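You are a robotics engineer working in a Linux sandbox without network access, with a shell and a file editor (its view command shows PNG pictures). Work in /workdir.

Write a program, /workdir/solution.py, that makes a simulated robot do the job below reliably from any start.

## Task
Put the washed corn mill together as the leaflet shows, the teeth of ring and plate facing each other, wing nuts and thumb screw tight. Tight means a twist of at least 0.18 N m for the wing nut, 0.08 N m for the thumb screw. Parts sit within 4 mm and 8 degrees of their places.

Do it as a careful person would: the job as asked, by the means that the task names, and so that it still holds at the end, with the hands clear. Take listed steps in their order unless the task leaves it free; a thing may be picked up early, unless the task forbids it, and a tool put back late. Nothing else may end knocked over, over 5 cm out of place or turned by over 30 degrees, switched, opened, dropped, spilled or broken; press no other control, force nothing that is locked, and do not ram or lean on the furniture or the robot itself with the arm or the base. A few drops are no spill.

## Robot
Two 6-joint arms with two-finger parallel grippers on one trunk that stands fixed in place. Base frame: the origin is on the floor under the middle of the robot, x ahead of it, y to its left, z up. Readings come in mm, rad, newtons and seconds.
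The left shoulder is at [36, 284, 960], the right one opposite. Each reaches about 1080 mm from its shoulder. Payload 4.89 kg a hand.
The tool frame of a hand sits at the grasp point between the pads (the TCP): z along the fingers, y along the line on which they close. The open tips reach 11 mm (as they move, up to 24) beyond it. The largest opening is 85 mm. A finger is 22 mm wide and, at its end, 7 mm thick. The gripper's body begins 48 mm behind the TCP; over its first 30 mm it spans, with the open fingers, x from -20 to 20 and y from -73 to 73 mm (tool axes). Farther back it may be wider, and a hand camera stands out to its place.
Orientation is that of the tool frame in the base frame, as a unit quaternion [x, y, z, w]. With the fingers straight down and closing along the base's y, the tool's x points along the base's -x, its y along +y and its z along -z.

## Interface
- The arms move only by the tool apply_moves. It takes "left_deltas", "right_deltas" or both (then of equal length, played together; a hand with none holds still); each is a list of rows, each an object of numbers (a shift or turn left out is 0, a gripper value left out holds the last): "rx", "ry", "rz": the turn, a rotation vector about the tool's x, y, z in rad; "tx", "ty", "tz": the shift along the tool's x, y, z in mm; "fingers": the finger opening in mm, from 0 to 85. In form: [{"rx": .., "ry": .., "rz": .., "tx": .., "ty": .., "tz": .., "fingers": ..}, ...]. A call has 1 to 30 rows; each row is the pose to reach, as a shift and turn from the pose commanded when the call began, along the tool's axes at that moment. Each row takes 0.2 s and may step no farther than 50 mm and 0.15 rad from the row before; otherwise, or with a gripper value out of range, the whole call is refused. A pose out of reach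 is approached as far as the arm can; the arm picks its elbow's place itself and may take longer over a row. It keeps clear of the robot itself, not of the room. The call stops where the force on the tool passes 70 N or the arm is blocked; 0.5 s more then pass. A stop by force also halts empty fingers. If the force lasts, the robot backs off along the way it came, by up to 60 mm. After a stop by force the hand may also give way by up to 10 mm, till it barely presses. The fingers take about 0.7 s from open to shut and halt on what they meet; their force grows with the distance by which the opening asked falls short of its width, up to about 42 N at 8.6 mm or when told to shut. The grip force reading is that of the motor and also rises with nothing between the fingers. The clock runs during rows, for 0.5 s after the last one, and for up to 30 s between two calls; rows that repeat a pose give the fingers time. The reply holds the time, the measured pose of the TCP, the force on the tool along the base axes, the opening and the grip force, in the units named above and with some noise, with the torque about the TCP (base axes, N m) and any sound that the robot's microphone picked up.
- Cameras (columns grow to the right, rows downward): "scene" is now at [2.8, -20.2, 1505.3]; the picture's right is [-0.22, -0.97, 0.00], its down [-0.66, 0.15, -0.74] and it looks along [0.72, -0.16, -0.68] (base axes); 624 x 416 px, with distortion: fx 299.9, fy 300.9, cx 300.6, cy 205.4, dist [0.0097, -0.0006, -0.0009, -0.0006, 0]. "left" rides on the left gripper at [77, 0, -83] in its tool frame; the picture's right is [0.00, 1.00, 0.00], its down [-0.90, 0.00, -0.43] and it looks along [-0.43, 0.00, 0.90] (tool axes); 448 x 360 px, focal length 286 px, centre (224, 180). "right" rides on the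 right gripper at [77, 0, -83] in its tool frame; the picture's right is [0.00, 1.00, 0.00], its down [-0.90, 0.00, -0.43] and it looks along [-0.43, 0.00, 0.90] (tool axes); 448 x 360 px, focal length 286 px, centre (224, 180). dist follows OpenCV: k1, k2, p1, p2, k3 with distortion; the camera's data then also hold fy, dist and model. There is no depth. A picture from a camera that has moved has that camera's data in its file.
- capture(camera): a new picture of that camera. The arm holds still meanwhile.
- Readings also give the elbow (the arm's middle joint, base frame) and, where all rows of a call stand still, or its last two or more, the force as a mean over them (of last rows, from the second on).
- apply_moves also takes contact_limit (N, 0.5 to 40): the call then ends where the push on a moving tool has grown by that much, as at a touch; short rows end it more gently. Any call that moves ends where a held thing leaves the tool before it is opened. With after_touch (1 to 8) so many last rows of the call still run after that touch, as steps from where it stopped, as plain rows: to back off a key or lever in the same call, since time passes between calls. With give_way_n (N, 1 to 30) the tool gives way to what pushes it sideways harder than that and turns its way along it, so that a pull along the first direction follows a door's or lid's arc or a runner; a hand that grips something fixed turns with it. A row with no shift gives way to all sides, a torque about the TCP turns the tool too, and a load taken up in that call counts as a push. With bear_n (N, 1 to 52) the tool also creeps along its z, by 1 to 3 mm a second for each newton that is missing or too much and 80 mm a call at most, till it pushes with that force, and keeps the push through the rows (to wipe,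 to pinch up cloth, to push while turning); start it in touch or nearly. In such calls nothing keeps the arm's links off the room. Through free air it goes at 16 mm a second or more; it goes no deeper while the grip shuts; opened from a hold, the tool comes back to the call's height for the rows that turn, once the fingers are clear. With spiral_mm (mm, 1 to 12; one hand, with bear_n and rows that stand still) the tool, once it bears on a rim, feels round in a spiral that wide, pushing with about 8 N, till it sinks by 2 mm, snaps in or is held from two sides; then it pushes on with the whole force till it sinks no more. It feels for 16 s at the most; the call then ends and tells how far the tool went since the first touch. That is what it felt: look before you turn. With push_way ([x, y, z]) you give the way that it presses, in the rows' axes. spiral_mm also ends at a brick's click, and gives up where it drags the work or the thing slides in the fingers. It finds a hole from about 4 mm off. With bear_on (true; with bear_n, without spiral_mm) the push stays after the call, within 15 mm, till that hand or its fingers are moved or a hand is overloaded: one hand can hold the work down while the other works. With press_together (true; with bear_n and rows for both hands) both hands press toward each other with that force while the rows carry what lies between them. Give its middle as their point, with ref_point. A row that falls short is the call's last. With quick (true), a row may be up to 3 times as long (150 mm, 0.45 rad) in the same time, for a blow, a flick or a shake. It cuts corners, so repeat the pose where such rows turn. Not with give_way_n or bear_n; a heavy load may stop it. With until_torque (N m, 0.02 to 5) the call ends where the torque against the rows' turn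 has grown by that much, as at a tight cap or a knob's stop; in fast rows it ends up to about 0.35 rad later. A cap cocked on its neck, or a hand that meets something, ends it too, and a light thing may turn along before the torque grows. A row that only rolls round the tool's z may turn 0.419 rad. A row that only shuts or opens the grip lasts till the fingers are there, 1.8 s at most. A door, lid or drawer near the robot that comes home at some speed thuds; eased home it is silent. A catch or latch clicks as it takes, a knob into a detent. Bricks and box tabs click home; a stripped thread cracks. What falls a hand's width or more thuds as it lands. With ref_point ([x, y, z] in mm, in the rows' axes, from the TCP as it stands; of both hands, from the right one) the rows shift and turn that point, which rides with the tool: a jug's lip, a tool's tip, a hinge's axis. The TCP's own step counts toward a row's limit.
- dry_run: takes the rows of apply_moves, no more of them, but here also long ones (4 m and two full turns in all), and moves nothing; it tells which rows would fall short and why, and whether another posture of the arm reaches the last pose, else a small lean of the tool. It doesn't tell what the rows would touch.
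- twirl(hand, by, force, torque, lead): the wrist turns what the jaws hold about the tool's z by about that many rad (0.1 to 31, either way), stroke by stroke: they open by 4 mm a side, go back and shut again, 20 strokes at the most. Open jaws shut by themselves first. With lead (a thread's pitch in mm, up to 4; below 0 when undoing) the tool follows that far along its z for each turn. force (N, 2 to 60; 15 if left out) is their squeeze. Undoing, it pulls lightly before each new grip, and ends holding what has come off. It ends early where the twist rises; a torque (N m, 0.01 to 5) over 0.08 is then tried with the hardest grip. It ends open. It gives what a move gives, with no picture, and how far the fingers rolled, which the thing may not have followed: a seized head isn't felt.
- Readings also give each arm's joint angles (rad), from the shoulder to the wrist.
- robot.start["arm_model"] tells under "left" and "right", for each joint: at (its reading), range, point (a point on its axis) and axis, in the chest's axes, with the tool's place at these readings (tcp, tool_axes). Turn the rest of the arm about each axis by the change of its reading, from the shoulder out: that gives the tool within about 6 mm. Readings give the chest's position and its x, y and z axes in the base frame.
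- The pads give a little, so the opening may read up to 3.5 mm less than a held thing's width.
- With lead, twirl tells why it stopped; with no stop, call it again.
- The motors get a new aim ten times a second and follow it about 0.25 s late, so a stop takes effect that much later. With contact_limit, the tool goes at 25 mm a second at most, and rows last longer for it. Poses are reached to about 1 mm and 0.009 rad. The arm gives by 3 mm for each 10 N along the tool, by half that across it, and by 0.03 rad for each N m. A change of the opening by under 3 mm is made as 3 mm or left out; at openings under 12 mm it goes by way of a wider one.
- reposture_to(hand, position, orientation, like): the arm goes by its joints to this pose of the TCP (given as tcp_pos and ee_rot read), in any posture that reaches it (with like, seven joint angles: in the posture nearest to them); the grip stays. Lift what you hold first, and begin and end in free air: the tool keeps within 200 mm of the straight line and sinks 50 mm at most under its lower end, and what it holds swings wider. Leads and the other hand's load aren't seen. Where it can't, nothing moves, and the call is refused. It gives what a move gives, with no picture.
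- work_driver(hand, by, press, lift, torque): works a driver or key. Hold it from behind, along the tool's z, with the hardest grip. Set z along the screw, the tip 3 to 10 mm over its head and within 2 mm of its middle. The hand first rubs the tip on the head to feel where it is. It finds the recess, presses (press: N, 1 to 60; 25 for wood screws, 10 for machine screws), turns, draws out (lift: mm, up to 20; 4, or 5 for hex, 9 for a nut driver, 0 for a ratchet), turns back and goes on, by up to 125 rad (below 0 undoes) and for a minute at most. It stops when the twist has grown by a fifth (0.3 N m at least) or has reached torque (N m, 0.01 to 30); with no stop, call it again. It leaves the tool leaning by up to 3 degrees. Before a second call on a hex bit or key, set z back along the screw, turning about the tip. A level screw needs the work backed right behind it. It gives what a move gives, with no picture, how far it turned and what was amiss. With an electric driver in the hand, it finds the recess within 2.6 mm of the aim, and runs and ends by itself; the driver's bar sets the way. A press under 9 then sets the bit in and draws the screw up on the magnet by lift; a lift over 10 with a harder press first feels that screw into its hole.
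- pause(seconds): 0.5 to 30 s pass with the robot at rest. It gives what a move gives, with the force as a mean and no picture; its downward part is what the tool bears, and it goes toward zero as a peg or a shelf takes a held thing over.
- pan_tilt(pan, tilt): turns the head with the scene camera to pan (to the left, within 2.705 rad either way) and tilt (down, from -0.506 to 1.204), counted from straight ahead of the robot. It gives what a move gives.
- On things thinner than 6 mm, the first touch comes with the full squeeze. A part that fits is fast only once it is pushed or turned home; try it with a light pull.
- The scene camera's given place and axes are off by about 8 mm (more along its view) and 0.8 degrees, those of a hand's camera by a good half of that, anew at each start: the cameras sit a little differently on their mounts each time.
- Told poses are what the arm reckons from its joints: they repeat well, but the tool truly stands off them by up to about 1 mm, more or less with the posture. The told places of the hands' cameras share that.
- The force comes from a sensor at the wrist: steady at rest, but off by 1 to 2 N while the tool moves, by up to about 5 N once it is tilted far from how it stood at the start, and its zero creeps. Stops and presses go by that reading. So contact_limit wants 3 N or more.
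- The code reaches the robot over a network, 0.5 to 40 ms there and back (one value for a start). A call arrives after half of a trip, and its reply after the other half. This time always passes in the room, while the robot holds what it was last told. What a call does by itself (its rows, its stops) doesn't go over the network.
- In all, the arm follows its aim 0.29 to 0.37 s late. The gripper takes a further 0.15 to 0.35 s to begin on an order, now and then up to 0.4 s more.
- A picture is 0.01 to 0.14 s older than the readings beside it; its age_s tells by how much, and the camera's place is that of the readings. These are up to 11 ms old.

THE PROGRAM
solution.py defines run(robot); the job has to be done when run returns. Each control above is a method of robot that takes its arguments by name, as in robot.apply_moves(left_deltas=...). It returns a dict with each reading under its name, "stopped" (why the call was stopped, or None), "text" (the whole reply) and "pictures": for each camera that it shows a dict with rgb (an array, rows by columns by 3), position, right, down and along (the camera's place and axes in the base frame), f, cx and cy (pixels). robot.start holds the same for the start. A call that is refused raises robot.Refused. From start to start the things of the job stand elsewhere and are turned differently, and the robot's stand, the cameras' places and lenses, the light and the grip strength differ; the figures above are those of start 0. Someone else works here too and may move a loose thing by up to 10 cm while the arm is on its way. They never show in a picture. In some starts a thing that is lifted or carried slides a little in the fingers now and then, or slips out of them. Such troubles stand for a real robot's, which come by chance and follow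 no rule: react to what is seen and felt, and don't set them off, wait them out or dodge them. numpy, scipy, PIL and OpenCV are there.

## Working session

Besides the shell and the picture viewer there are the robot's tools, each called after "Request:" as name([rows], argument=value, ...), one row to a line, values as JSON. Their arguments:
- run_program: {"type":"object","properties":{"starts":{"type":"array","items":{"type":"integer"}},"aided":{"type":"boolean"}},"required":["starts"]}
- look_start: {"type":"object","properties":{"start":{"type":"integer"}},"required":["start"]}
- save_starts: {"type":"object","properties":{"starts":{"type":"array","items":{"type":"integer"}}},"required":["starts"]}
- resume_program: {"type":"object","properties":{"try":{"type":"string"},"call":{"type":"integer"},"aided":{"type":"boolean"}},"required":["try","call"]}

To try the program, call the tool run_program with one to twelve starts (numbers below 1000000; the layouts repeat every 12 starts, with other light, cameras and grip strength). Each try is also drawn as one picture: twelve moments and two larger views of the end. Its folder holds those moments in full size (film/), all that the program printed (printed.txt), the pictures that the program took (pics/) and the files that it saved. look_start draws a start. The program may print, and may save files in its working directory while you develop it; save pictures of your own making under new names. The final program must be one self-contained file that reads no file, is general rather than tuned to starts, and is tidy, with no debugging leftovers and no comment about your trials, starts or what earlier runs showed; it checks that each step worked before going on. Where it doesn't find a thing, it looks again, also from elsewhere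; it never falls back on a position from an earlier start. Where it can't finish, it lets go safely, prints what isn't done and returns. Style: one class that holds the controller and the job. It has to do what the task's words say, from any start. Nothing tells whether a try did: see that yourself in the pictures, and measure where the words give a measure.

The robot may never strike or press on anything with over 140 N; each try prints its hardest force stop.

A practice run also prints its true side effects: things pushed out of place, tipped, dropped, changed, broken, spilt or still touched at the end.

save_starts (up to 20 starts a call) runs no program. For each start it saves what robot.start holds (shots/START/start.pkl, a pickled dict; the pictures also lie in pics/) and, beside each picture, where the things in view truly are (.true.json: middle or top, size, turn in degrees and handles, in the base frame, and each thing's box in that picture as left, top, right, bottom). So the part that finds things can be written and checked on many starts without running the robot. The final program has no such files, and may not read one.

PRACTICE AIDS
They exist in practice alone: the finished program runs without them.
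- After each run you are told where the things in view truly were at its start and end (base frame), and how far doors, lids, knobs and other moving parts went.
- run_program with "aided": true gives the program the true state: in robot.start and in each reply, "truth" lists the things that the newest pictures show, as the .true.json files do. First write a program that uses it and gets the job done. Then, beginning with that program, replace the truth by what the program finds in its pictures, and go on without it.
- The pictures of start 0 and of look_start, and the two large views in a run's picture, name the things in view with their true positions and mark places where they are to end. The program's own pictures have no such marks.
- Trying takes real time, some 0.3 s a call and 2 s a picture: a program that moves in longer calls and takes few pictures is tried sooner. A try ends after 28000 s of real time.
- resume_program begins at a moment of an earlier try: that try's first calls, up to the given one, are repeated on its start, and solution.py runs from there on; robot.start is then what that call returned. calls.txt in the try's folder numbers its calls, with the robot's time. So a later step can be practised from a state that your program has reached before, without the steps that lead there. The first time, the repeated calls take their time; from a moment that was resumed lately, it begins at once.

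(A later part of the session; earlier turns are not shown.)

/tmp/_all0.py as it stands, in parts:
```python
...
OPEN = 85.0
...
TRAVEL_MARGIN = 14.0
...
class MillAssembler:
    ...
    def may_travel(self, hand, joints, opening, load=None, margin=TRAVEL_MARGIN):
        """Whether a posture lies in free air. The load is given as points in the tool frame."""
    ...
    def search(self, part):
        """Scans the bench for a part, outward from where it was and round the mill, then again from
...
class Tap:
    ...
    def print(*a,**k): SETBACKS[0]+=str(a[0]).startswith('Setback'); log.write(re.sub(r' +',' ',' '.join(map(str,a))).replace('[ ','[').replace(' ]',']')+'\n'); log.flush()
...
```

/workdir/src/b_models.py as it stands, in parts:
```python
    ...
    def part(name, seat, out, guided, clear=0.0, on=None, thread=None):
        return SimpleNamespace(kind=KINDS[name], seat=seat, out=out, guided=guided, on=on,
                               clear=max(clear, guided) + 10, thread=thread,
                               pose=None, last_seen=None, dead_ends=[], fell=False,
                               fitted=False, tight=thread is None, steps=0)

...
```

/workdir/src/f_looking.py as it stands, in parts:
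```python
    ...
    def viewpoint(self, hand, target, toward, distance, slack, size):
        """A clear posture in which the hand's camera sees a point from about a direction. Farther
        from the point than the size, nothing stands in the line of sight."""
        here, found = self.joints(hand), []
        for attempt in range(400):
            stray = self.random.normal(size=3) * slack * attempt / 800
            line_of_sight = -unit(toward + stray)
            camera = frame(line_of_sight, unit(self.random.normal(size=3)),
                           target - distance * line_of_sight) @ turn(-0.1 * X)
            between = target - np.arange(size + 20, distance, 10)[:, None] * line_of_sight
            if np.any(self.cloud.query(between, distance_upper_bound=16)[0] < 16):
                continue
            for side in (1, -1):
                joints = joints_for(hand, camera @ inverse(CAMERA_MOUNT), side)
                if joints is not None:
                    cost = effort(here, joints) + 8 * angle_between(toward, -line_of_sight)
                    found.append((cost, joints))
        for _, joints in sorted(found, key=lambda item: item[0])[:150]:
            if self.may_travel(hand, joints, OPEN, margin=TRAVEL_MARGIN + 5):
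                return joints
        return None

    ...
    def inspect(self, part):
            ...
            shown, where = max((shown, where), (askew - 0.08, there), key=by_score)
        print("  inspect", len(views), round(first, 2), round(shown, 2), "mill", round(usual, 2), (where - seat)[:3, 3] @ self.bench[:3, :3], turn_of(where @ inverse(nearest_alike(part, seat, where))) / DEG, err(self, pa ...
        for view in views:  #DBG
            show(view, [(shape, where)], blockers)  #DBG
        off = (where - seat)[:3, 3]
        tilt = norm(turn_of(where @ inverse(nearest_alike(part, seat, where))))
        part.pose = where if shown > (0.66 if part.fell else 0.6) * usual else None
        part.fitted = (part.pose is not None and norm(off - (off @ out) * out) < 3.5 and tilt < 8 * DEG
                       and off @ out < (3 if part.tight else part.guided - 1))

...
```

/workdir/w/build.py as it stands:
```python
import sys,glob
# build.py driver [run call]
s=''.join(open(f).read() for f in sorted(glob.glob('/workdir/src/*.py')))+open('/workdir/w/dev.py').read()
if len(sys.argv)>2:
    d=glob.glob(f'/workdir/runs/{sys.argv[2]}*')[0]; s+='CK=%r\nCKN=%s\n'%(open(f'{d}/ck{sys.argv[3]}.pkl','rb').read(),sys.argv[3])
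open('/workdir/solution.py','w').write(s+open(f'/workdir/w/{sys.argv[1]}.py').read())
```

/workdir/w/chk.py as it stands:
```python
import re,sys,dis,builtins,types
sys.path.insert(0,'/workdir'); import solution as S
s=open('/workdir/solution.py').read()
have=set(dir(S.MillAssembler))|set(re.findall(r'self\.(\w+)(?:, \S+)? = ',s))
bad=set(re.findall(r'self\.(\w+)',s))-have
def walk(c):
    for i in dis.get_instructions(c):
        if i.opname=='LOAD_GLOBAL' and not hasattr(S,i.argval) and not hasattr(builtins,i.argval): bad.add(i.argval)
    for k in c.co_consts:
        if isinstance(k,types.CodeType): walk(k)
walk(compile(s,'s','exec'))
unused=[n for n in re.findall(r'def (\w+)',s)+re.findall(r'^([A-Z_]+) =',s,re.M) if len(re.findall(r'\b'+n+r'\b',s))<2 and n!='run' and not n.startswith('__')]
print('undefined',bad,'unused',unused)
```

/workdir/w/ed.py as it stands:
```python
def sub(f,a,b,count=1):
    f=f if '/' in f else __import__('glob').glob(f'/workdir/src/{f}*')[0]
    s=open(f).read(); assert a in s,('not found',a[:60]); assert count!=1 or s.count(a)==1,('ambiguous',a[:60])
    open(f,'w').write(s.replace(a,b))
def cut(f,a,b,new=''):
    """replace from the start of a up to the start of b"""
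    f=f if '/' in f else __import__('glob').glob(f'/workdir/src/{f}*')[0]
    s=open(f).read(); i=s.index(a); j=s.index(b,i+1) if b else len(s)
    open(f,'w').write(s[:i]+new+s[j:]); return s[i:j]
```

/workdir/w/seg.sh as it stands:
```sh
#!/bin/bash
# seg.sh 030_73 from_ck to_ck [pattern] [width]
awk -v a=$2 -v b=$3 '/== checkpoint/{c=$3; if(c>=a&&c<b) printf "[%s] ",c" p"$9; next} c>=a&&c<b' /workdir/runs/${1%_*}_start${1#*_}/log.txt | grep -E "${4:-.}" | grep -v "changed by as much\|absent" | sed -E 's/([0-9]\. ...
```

```bash
cd /workdir && python - <<'E'
import re,glob,collections,numpy as np
D=collections.defaultdict(list)
for f in glob.glob('runs/029*/log.txt')+glob.glob('runs/03*/log.txt'):
    for l in open(f):
        if l.startswith('#####'): p=l[6:].strip()
        m=re.match(r' inspect \d [\d. -]+mill [\d.]+ \[([^]]*)\]',l)
        if m:
            v=np.array(m[1].split(),float)
            if np.abs(v).max()<5: D[p].append(v)
for p,v in D.items(): print(p,len(v),np.min(v,0).round(1),np.max(v,0).round(1))
E
w/seg.sh 031_84 179 230 . 150 | head -30;  w/seg.sh 031_84 464 560 . 150 | head -60
```

```text
auger 12 [-0.3 -0.6 -1. ] [0.4 0.5 0.2]
ring 10 [-0.8 -0.1 -1.7] [0.5 0.5 0.9]
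plate 10 [-0.3 -0.8 -1.6] [ 0.5 -0.2 -0.1]
collar 10 [-0.4 -0.6 -0.6] [ 0.3 -0.1  0.3]
yoke 13 [-1.  -0.5 -0.7] [0.3 0.6 0.6]
wing nut 19 [-0.3 -0.5  0. ] [0.4 0.4 1.4]
spacer 10 [-0.1 -0.5 -0.4] [0.6 0.4 0.4]
crank 9 [-0.2 -0.8 -0.6] [0.1 0.1 0.3]
thumb screw 8 [-0.9 -1.1 -0.2] [0.4 0.5 0.3]
hopper 9 [-0.1 -1.  -0.4] [0.8 1.  1.1]
lid 9 [-1.5 -0.8 -1.4] [ 0.4  1.  -0.1]
cup 8 [ 0.3 -0.  -0.2] [1.6 0.9 0.4]
[179 p28]  tumbled 0.58 0.59 0
examined collar 2 0.58 at [-229.7 -130.5 18.5] up [1 -0.02 0.01] err [0.5 1 0.6]
 plan l 3.1 w21 ox7 d7.0 | lean0 az-80 s1 c3.8 | lean15 az179 s1 c3.5
 pre-grasp 0.64 0.56 [-1.08 -0.23 -0.12] [-0.02 0 0.78] at [-230.8 -130.7 18.3] up [1 -0.02 0.01] err [-0.6 0.8 0.5]
 at grasp [0.37 -0.35 -1.05 0 0 0] [-0.3 -0.6 0.6]
 closed 21.8 20.9 23.4 [-0.7 -0.5 0.7]
 lifted 20.9 [-0.8 -0.3 0.3] [0.06 -0.1 0]
[193] apply_moves stopped in row 6 (left hand): the held thing left the tool; the commanded pose is now the measured one
Setback: the collar slipped out of the fingers.
[196 p31] found collar [0.23 0.2 0.07 0.01 0 0 0 0] 
found collar [0.42] at [-144.9 9.3 6.7] up [0.05 0.03 1] err [-0.2 1.5 -0.2]
 tumbled 0.56 0.57 0
examined collar 2 0.56 at [-144.9 8.3 8.1] up [0.04 0.02 1] err [-0.2 0.5 1.2]
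 chain 3 l 4.3 w21 ox-7 d4.5 | lean2 az-147 s1 c2.7 | lean0 az89 s1 c3.3 >> l 6.8 w21 ox-7 d4.5 | lean59 az-135 s1 c2.1 | lean29 az89 s1 c2.9 [0, 14, 
 pre-grasp 0.62 0.48 [-0.52 -0.66 -0.06] [-0.03 0.05 -0.02] at [-145.4 7.6 8.2] up [0.04 0.02 1] err [-0.7 -0.2 1.3]
 at grasp [0.13 0.56 0.17 0 0 0] [-0.5 -1.1 0.5]
 closed 21.8 22.0 22.8 [-0.6 -0.8 0.4]
 lifted 22.0 [-0.3 -0.5 -0.1] [0.07 -0.01 0]
 in hand 0.58 0.58 [0.04 1.46 0.05] [1.24 0.13 -0.27] at [-141.9 310.1 25.4] up [0 -0.02 1] err [-1 -0.7 1.5]
 laid [0.03 0.18 0.52] [0.1 -0.4 1]
[464 p70]  tumbled 0.59 0.59 3
examined wing nut 2 0.59 at [-98.5 199.3 6.6] up [0.29 0.96 -0.01] err [-1 -0.7 0.8]
 plan l 5.6 w34 ox-8 d4.5 | lean45 az60 s1 c3.7 | lean44 az179 s1 c5.6
 pre-grasp 0.65 0.58 [0.35 0.54 -0.16] [0.01 0.01 -0.29] at [-98.1 199.8 7.3] up [0.29 0.96 -0.01] err [-0.6 -0.2 1.5]
 touch down 4.4 [-0.4 -1.5 2.5]
 at grasp [-3.68 -0.05 3.79 0 0 0] [-0.4 -1.5 2.5]
 closed 34 33.7 22.8 [-0.9 0.7 7.7]
 lifted 33.7 [0.6 -1.8 -0.7] [0.22 0.11 -0.13]
 in hand 0.61 0.61 [-0.06 0.4 0] [-0.79 -0.05 -1.24] at [-55.4 101.7 180.2] up [-0.01 0 1] err [-1.3 -0.5 1.4]
 in hand 0.68 0.68 [0 0 0] [0 0 0] at [-55.6 59.1 166.4] up [-0.01 0 1] err [-1.7 0 0.5]
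 drift [-0.1 -0.83 -0.22] clearance 0
[484] apply_moves stopped in row 3 (left hand): the held thing left the tool; the commanded pose is now the measured one
 pushed [0 0] gap 17.7 skew 0.2 [-1.31 0.63 0] [-2.5 1.5 3]
Setback: the wing nut has turned in the fingers.
[494] apply_moves stopped in row 4 (left hand): the held thing left the tool; the commanded pose is now the measured one
Setback: the wing nut slipped out of the fingers.
[497 p75]  inspect 2 0.66 0.66 mill 0.63 [0.14 0.01 0.52] [1.06 -0.5 0] at [52.2 58.4 145] up [0.02 0 1] err [0.2 -0.1 0.1]
[502 p77]  inspect 2 0.71 0.71 mill 0.61 [0.04 -0.17 6.66] [0.36 0.02 0] at [-52.2 58.4 151.2] up [0 0.01 1] err [-0.2 0.2 0.3]
 turning left 0 [0.32 1.01 0.64 1.66 1.57 1.9]
 stroke 6.7 102 0 [-0.1 -1.3 -0.2] [0.22 -0.08 0.04] 22.0
 stroke 6.4 0 0 [-0.1 -0.9 0] [0.17 -0.07 0.03] 22.0
 stroke 5.9 0 0 [-1.2 -2.1 0.1] [0.22 -0.12 0.04] 22.0
 stroke 5.4 0 0 [-0.3 -2.1 -0.2] [0.26 -0.01 0.02] 22.0
 stroke 4.9 0 0 [-0.2 -1.2 -0.4] [0.2 -0.06 0.03] 22.0
 stroke 4.4 0 0 [-0.8 -1.6 0.7] [0.28 -0.07 0.05] 22.0
 stroke 3.9 0 0 [-0.5 -1.1 -0.5] [0.21 -0.05 0.04] 22.0
 stroke 3.4 0 0 [-0.4 -1.6 -0.1] [0.21 -0.04 0.05] 22.0
 stroke 2.9 0 0 [0.2 -0.8 0.5] [0.14 -0.05 0.03] 22.0
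 stroke 2.4 0 0 [-0.8 -0.9 -0.8] [0.12 -0.14 0.05] 22.0
 stroke 1.9 0 0 [0.3 -1.1 -0.2] [0.21 0.02 0.01] 22.0
 stroke 1.4 0 0 [-0.2 -1.7 0.1] [0.25 -0.04 0.03] 22.0
[559] apply_moves stopped in row 16 (left hand): the torque grew by the amount asked; the commanded pose is now the measured one
 stroke 0.9 0 100 [-0.4 -1 0.2] [0.17 -0.04 -0.01] 21.6
 firm 0.04 0.17 [0.26 -0.21 0.16] [-1.2 -1.3 -0.2] 4.0
 firm 0.08 0.19 [0.24 0.11 0.17] [0.3 -1.7 0.5] 4.3
 firm 0.12 0.23 [0.24 -0.14 0.21] [-0.3 -1.5 -0.6] 4.3
 firm 0.16 0.22 [0.24 -0.21 0.21] [-1 -1.4 0] 4.3
 firm 0.2 0.25 [0.22 -0.22 0.23] [-0.7 -1.4 -0.7] 4.3
 firm 0.24 0.29 [0.19 -0.19 0.28] [-1.7 -0.8 0.7] 4.3
 firm 0.28 0.32 [0.25 -0.1 0.31] [-1.2 -1.2 0.8] 4.3
 firm 0.32 0.38 [0.15 -0.01 0.37] [-0.9 -1.2 0.1] 4.9
 released 0.37
```

```bash
cd /workdir && python - <<'E'
import sys; sys.path.insert(0,'w')
from ed import *
sub('f_','off @ out < (3 if part.tight else part.guided - 1))','off @ out < (2.2 if part.tight else part.guided - 1))')
sub('f_','''            if self.may_travel(hand, joints, OPEN, margin=TRAVEL_MARGIN + 5):
                return joints''','''            if all(self.may_travel(hand, joints, opening, margin=TRAVEL_MARGIN + 5)
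                   for opening in (OPEN, self.opening(hand))):
                return joints''')
E
python w/build.py t10 && python w/chk.py
```

```text
undefined {'CKN'} unused ['assemble', 'true_world']
```

Request:
run_program(starts=[89,90,91,92,99], aided=true)

```text
start 89: the program ran to its end; ended at 3891 s after 1575 calls; force stops 0; side effects: none; picture: runs/032_start89/film.png
truly, at the start (base frame, mm): feed auger middle [676.0, 135.0, 764.0], turned -90.0 degrees; grinding ring middle [673.0, -9.0, 777.0], turned -90.0 degrees; grinding plate middle [995.0, -241.0, 749.0], turned 51.0 degrees; brass collar middle [626.0, 25.0, 751.0], turned -15.0 degrees; yoke middle [893.0, 220.0, 758.0], turned 59.0 degrees; nylon spacer middle [981.0, -335.0, 753.0], turned 22.0 degrees; crank middle [925.0, -359.0, 830.0], turned -90.0 degrees; hopper middle [767.0, -426.0, 778.0], turned -166.0 degrees; wooden hopper lid middle [766.0, -220.0, 757.0], turned 71.0 degrees; small enamel cup middle [795.0, 105.0, 757.0], turned 13.0 degrees; wing nut middle [619.0, -139.0, 747.0], turned -90.0 degrees; wing nut middle [628.0, -300.0, 747.0], turned 44.0 degrees; thumb screw middle [679.0, -94.0, 757.0], turned 29.0 degrees
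truly, at the end (base frame, mm): grinding ring middle [880.0, -27.0, 889.0], turned -90.0 degrees; grinding plate middle [880.0, -14.0, 888.0], turned -90.0 degrees; brass collar middle [881.0, 3.0, 888.0], turned 90.0 degrees; yoke middle [880.0, 42.0, 884.0], turned -90.0 degrees; nylon spacer middle [880.0, -142.0, 889.0], turned -90.0 degrees; crank middle [881.0, -187.0, 845.0], turned -89.0 degrees; hopper middle [880.0, -76.0, 954.0], turned -100.0 degrees; wooden hopper lid middle [880.0, -77.0, 1002.0], turned -161.0 degrees; small enamel cup middle [881.0, -9.0, 769.0], turned -140.0 degrees; wing nut middle [725.0, -167.0, 747.0], turned -125.0 degrees; wing nut middle [716.0, -260.0, 748.0], turned -45.0 degrees; thumb screw middle [880.0, -158.0, 919.0], turned -91.0 degrees

start 90: the program ran to its end; ended at 3180 s after 1268 calls; force stops 0; side effects: cm hopper was dropped, not set down; cm yoke was dropped, not set down; cm auger was dropped, not set down; picture: runs/032_start90/film.png
truly, at the start (base frame, mm): feed auger middle [828.0, 288.0, 756.0], turned 178.0 degrees; grinding ring middle [673.0, -9.0, 777.0], turned -90.0 degrees; grinding plate middle [881.0, 90.0, 749.0], turned -90.0 degrees; brass collar middle [751.0, 90.0, 751.0], turned 23.0 degrees; yoke middle [846.0, 174.0, 758.0], turned 84.0 degrees; nylon spacer middle [863.0, -343.0, 753.0], turned -106.0 degrees; crank middle [925.0, -359.0, 830.0], turned -90.0 degrees; hopper middle [753.0, -394.0, 778.0], turned -2.0 degrees; wooden hopper lid middle [925.0, -211.0, 757.0], turned 25.0 degrees; small enamel cup middle [780.0, 13.0, 757.0], turned -81.0 degrees; wing nut middle [981.0, -355.0, 747.0], turned 63.0 degrees; wing nut middle [846.0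, -427.0, 747.0], turned 43.0 degrees; thumb screw middle [772.0, -253.0, 746.0], turned -61.0 degrees
truly, at the end (base frame, mm): feed auger middle [880.0, -80.0, 889.0], turned -90.0 degrees; grinding ring middle [880.0, -27.0, 889.0], turned -90.0 degrees; grinding plate middle [880.0, -13.0, 889.0], turned -89.0 degrees; brass collar middle [880.0, 5.0, 888.0], turned -89.0 degrees; yoke middle [880.0, 41.0, 884.0], turned -90.0 degrees; nylon spacer middle [880.0, -142.0, 889.0], turned -90.0 degrees; crank middle [880.0, -189.0, 845.0], turned -89.0 degrees; hopper middle [879.0, -76.0, 954.0], turned -155.0 degrees; wooden hopper lid middle [879.0, -75.0, 1002.0], turned 0.0 degrees; small enamel cup middle [881.0, -10.0, 769.0], turned 168.0 degrees; wing nut middle [838.0, -293.0, 747.0], turned -57.0 degrees; wing nut middle [828.0, 28.0, 886.0], turned 62.0 degrees; thumb screw middle [781.0, -250.0, 746.0], turned -65.0 degrees

start 91: the program ran to its end; ended at 3117 s after 1411 calls; force stops 0; side effects: cm auger was dropped, not set down; cm lid was dropped, not set down; cm ring was dropped, not set down; cm yoke was dropped, not set down; picture: runs/032_start91/film.png
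truly, at the start (base frame, mm): feed auger middle [676.0, 135.0, 764.0], turned -90.0 degrees; grinding ring middle [673.0, -9.0, 777.0], turned -90.0 degrees; grinding plate middle [673.0, -123.0, 760.0], turned -100.0 degrees; brass collar middle [782.0, -153.0, 751.0], turned -129.0 degrees; yoke middle [933.0, 167.0, 758.0], turned -149.0 degrees; nylon spacer middle [671.0, -309.0, 761.0], turned -79.0 degrees; crank middle [925.0, -359.0, 830.0], turned -90.0 degrees; hopper middle [785.0, -491.0, 778.0], turned 164.0 degrees; wooden hopper lid middle [925.0, -213.0, 757.0], turned 147.0 degrees; small enamel cup middle [771.0, 128.0, 757.0], turned 158.0 degrees; wing nut middle [794.0, 29.0, 747.0], turned 90.0 degrees; wing nut middle [670.0, -415.0, 747.0], turned 152.0 degrees; thumb screw middle [677.0, -261.0, 754.0], turned -161.0 degrees
truly, at the end (base frame, mm): grinding ring middle [880.0, -27.0, 889.0], turned -90.0 degrees; grinding plate middle [880.0, -13.0, 888.0], turned -90.0 degrees; brass collar middle [880.0, 4.0, 888.0], turned 90.0 degrees; yoke middle [880.0, 41.0, 884.0], turned -90.0 degrees; nylon spacer middle [880.0, -141.0, 889.0], turned -90.0 degrees; crank middle [880.0, -187.0, 845.0], turned -90.0 degrees; hopper middle [880.0, -75.0, 954.0], turned -45.0 degrees; wooden hopper lid middle [881.0, -76.0, 1002.0], turned -61.0 degrees; small enamel cup middle [880.0, -9.0, 769.0], turned 178.0 degrees; wing nut middle [932.0, 28.0, 886.0], turned -37.0 degrees; wing nut middle [766.0, -107.0, 747.0], turned -129.0 degrees; thumb screw middle [880.0, -158.0, 919.0], turned 91.0 degrees

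start 92: the program ran to its end; ended at 2922 s after 1266 calls; force stops 0; side effects: none; picture: runs/032_start92/film.png
truly, at the start (base frame, mm): feed auger middle [676.0, 135.0, 764.0], turned -90.0 degrees; grinding ring middle [673.0, -9.0, 777.0], turned -90.0 degrees; grinding plate middle [766.0, -55.0, 749.0], turned -7.0 degrees; brass collar middle [724.0, 23.0, 751.0], turned 89.0 degrees; yoke middle [1028.0, 43.0, 758.0], turned 71.0 degrees; nylon spacer middle [680.0, -313.0, 761.0], turned -66.0 degrees; crank middle [925.0, -359.0, 830.0], turned -90.0 degrees; hopper middle [716.0, -456.0, 778.0], turned -3.0 degrees; wooden hopper lid middle [845.0, -211.0, 757.0], turned 92.0 degrees; small enamel cup middle [760.0, 142.0, 757.0], turned 3.0 degrees; wing nut middle [750.0, -374.0, 747.0], turned 8.0 degrees; wing nut middle [674.0, -231.0, 755.0], turned -86.0 degrees; thumb screw middle [735.0, -243.0, 746.0], turned -166.0 degrees
truly, at the end (base frame, mm): grinding ring middle [880.0, -27.0, 889.0], turned -90.0 degrees; grinding plate middle [880.0, -13.0, 888.0], turned -91.0 degrees; yoke middle [880.0, 41.0, 884.0], turned -90.0 degrees; crank middle [880.0, -187.0, 845.0], turned -90.0 degrees; hopper middle [880.0, -76.0, 954.0], turned 162.0 degrees; wooden hopper lid middle [880.0, -76.0, 1002.0], turned 30.0 degrees; small enamel cup middle [880.0, -9.0, 769.0], turned -136.0 degrees; wing nut middle [828.0, 28.0, 886.0], turned -159.0 degrees; thumb screw middle [879.0, -158.0, 919.0], turned 61.0 degrees

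start 99: the program ran to its end; ended at 2325 s after 957 calls; force stops 0; side effects: none; picture: runs/032_start99/film.png
truly, at the start (base frame, mm): feed auger middle [704.0, -54.0, 764.0], turned 175.0 degrees; grinding ring middle [673.0, -109.0, 777.0], turned -90.0 degrees; grinding plate middle [673.0, 69.0, 776.0], turned -173.0 degrees; brass collar middle [604.0, 39.0, 750.0], turned -58.0 degrees; yoke middle [780.0, 121.0, 758.0], turned 54.0 degrees; nylon spacer middle [628.0, -222.0, 753.0], turned 106.0 degrees; crank middle [925.0, -459.0, 830.0], turned -90.0 degrees; hopper middle [741.0, -451.0, 778.0], turned 108.0 degrees; wooden hopper lid middle [868.0, -311.0, 757.0], turned 180.0 degrees; small enamel cup middle [947.0, -20.0, 757.0], turned -98.0 degrees; wing nut middle [617.0, -167.0, 747.0], turned -133.0 degrees; wing nut middle [722.0, -217.0, 747.0], turned 128.0 degrees; thumb screw middle [839.0, -545.0, 746.0], turned -50.0 degrees
truly, at the end (base frame, mm): grinding ring middle [880.0, -127.0, 889.0], turned -90.0 degrees; grinding plate middle [880.0, -111.0, 889.0], turned -90.0 degrees; yoke middle [879.0, -58.0, 884.0], turned -90.0 degrees; crank middle [769.0, -253.0, 753.0], turned -177.0 degrees; hopper middle [880.0, -176.0, 954.0], turned -130.0 degrees; wooden hopper lid middle [879.0, -176.0, 1002.0], turned -141.0 degrees; small enamel cup middle [880.0, -110.0, 769.0], turned -174.0 degrees; wing nut middle [725.0, -188.0, 747.0], turned -109.0 degrees; wing nut middle [724.0, -212.0, 747.0], turned 139.0 degrees; thumb screw middle [756.0, 86.0, 746.0], turned -28.0 degrees
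```

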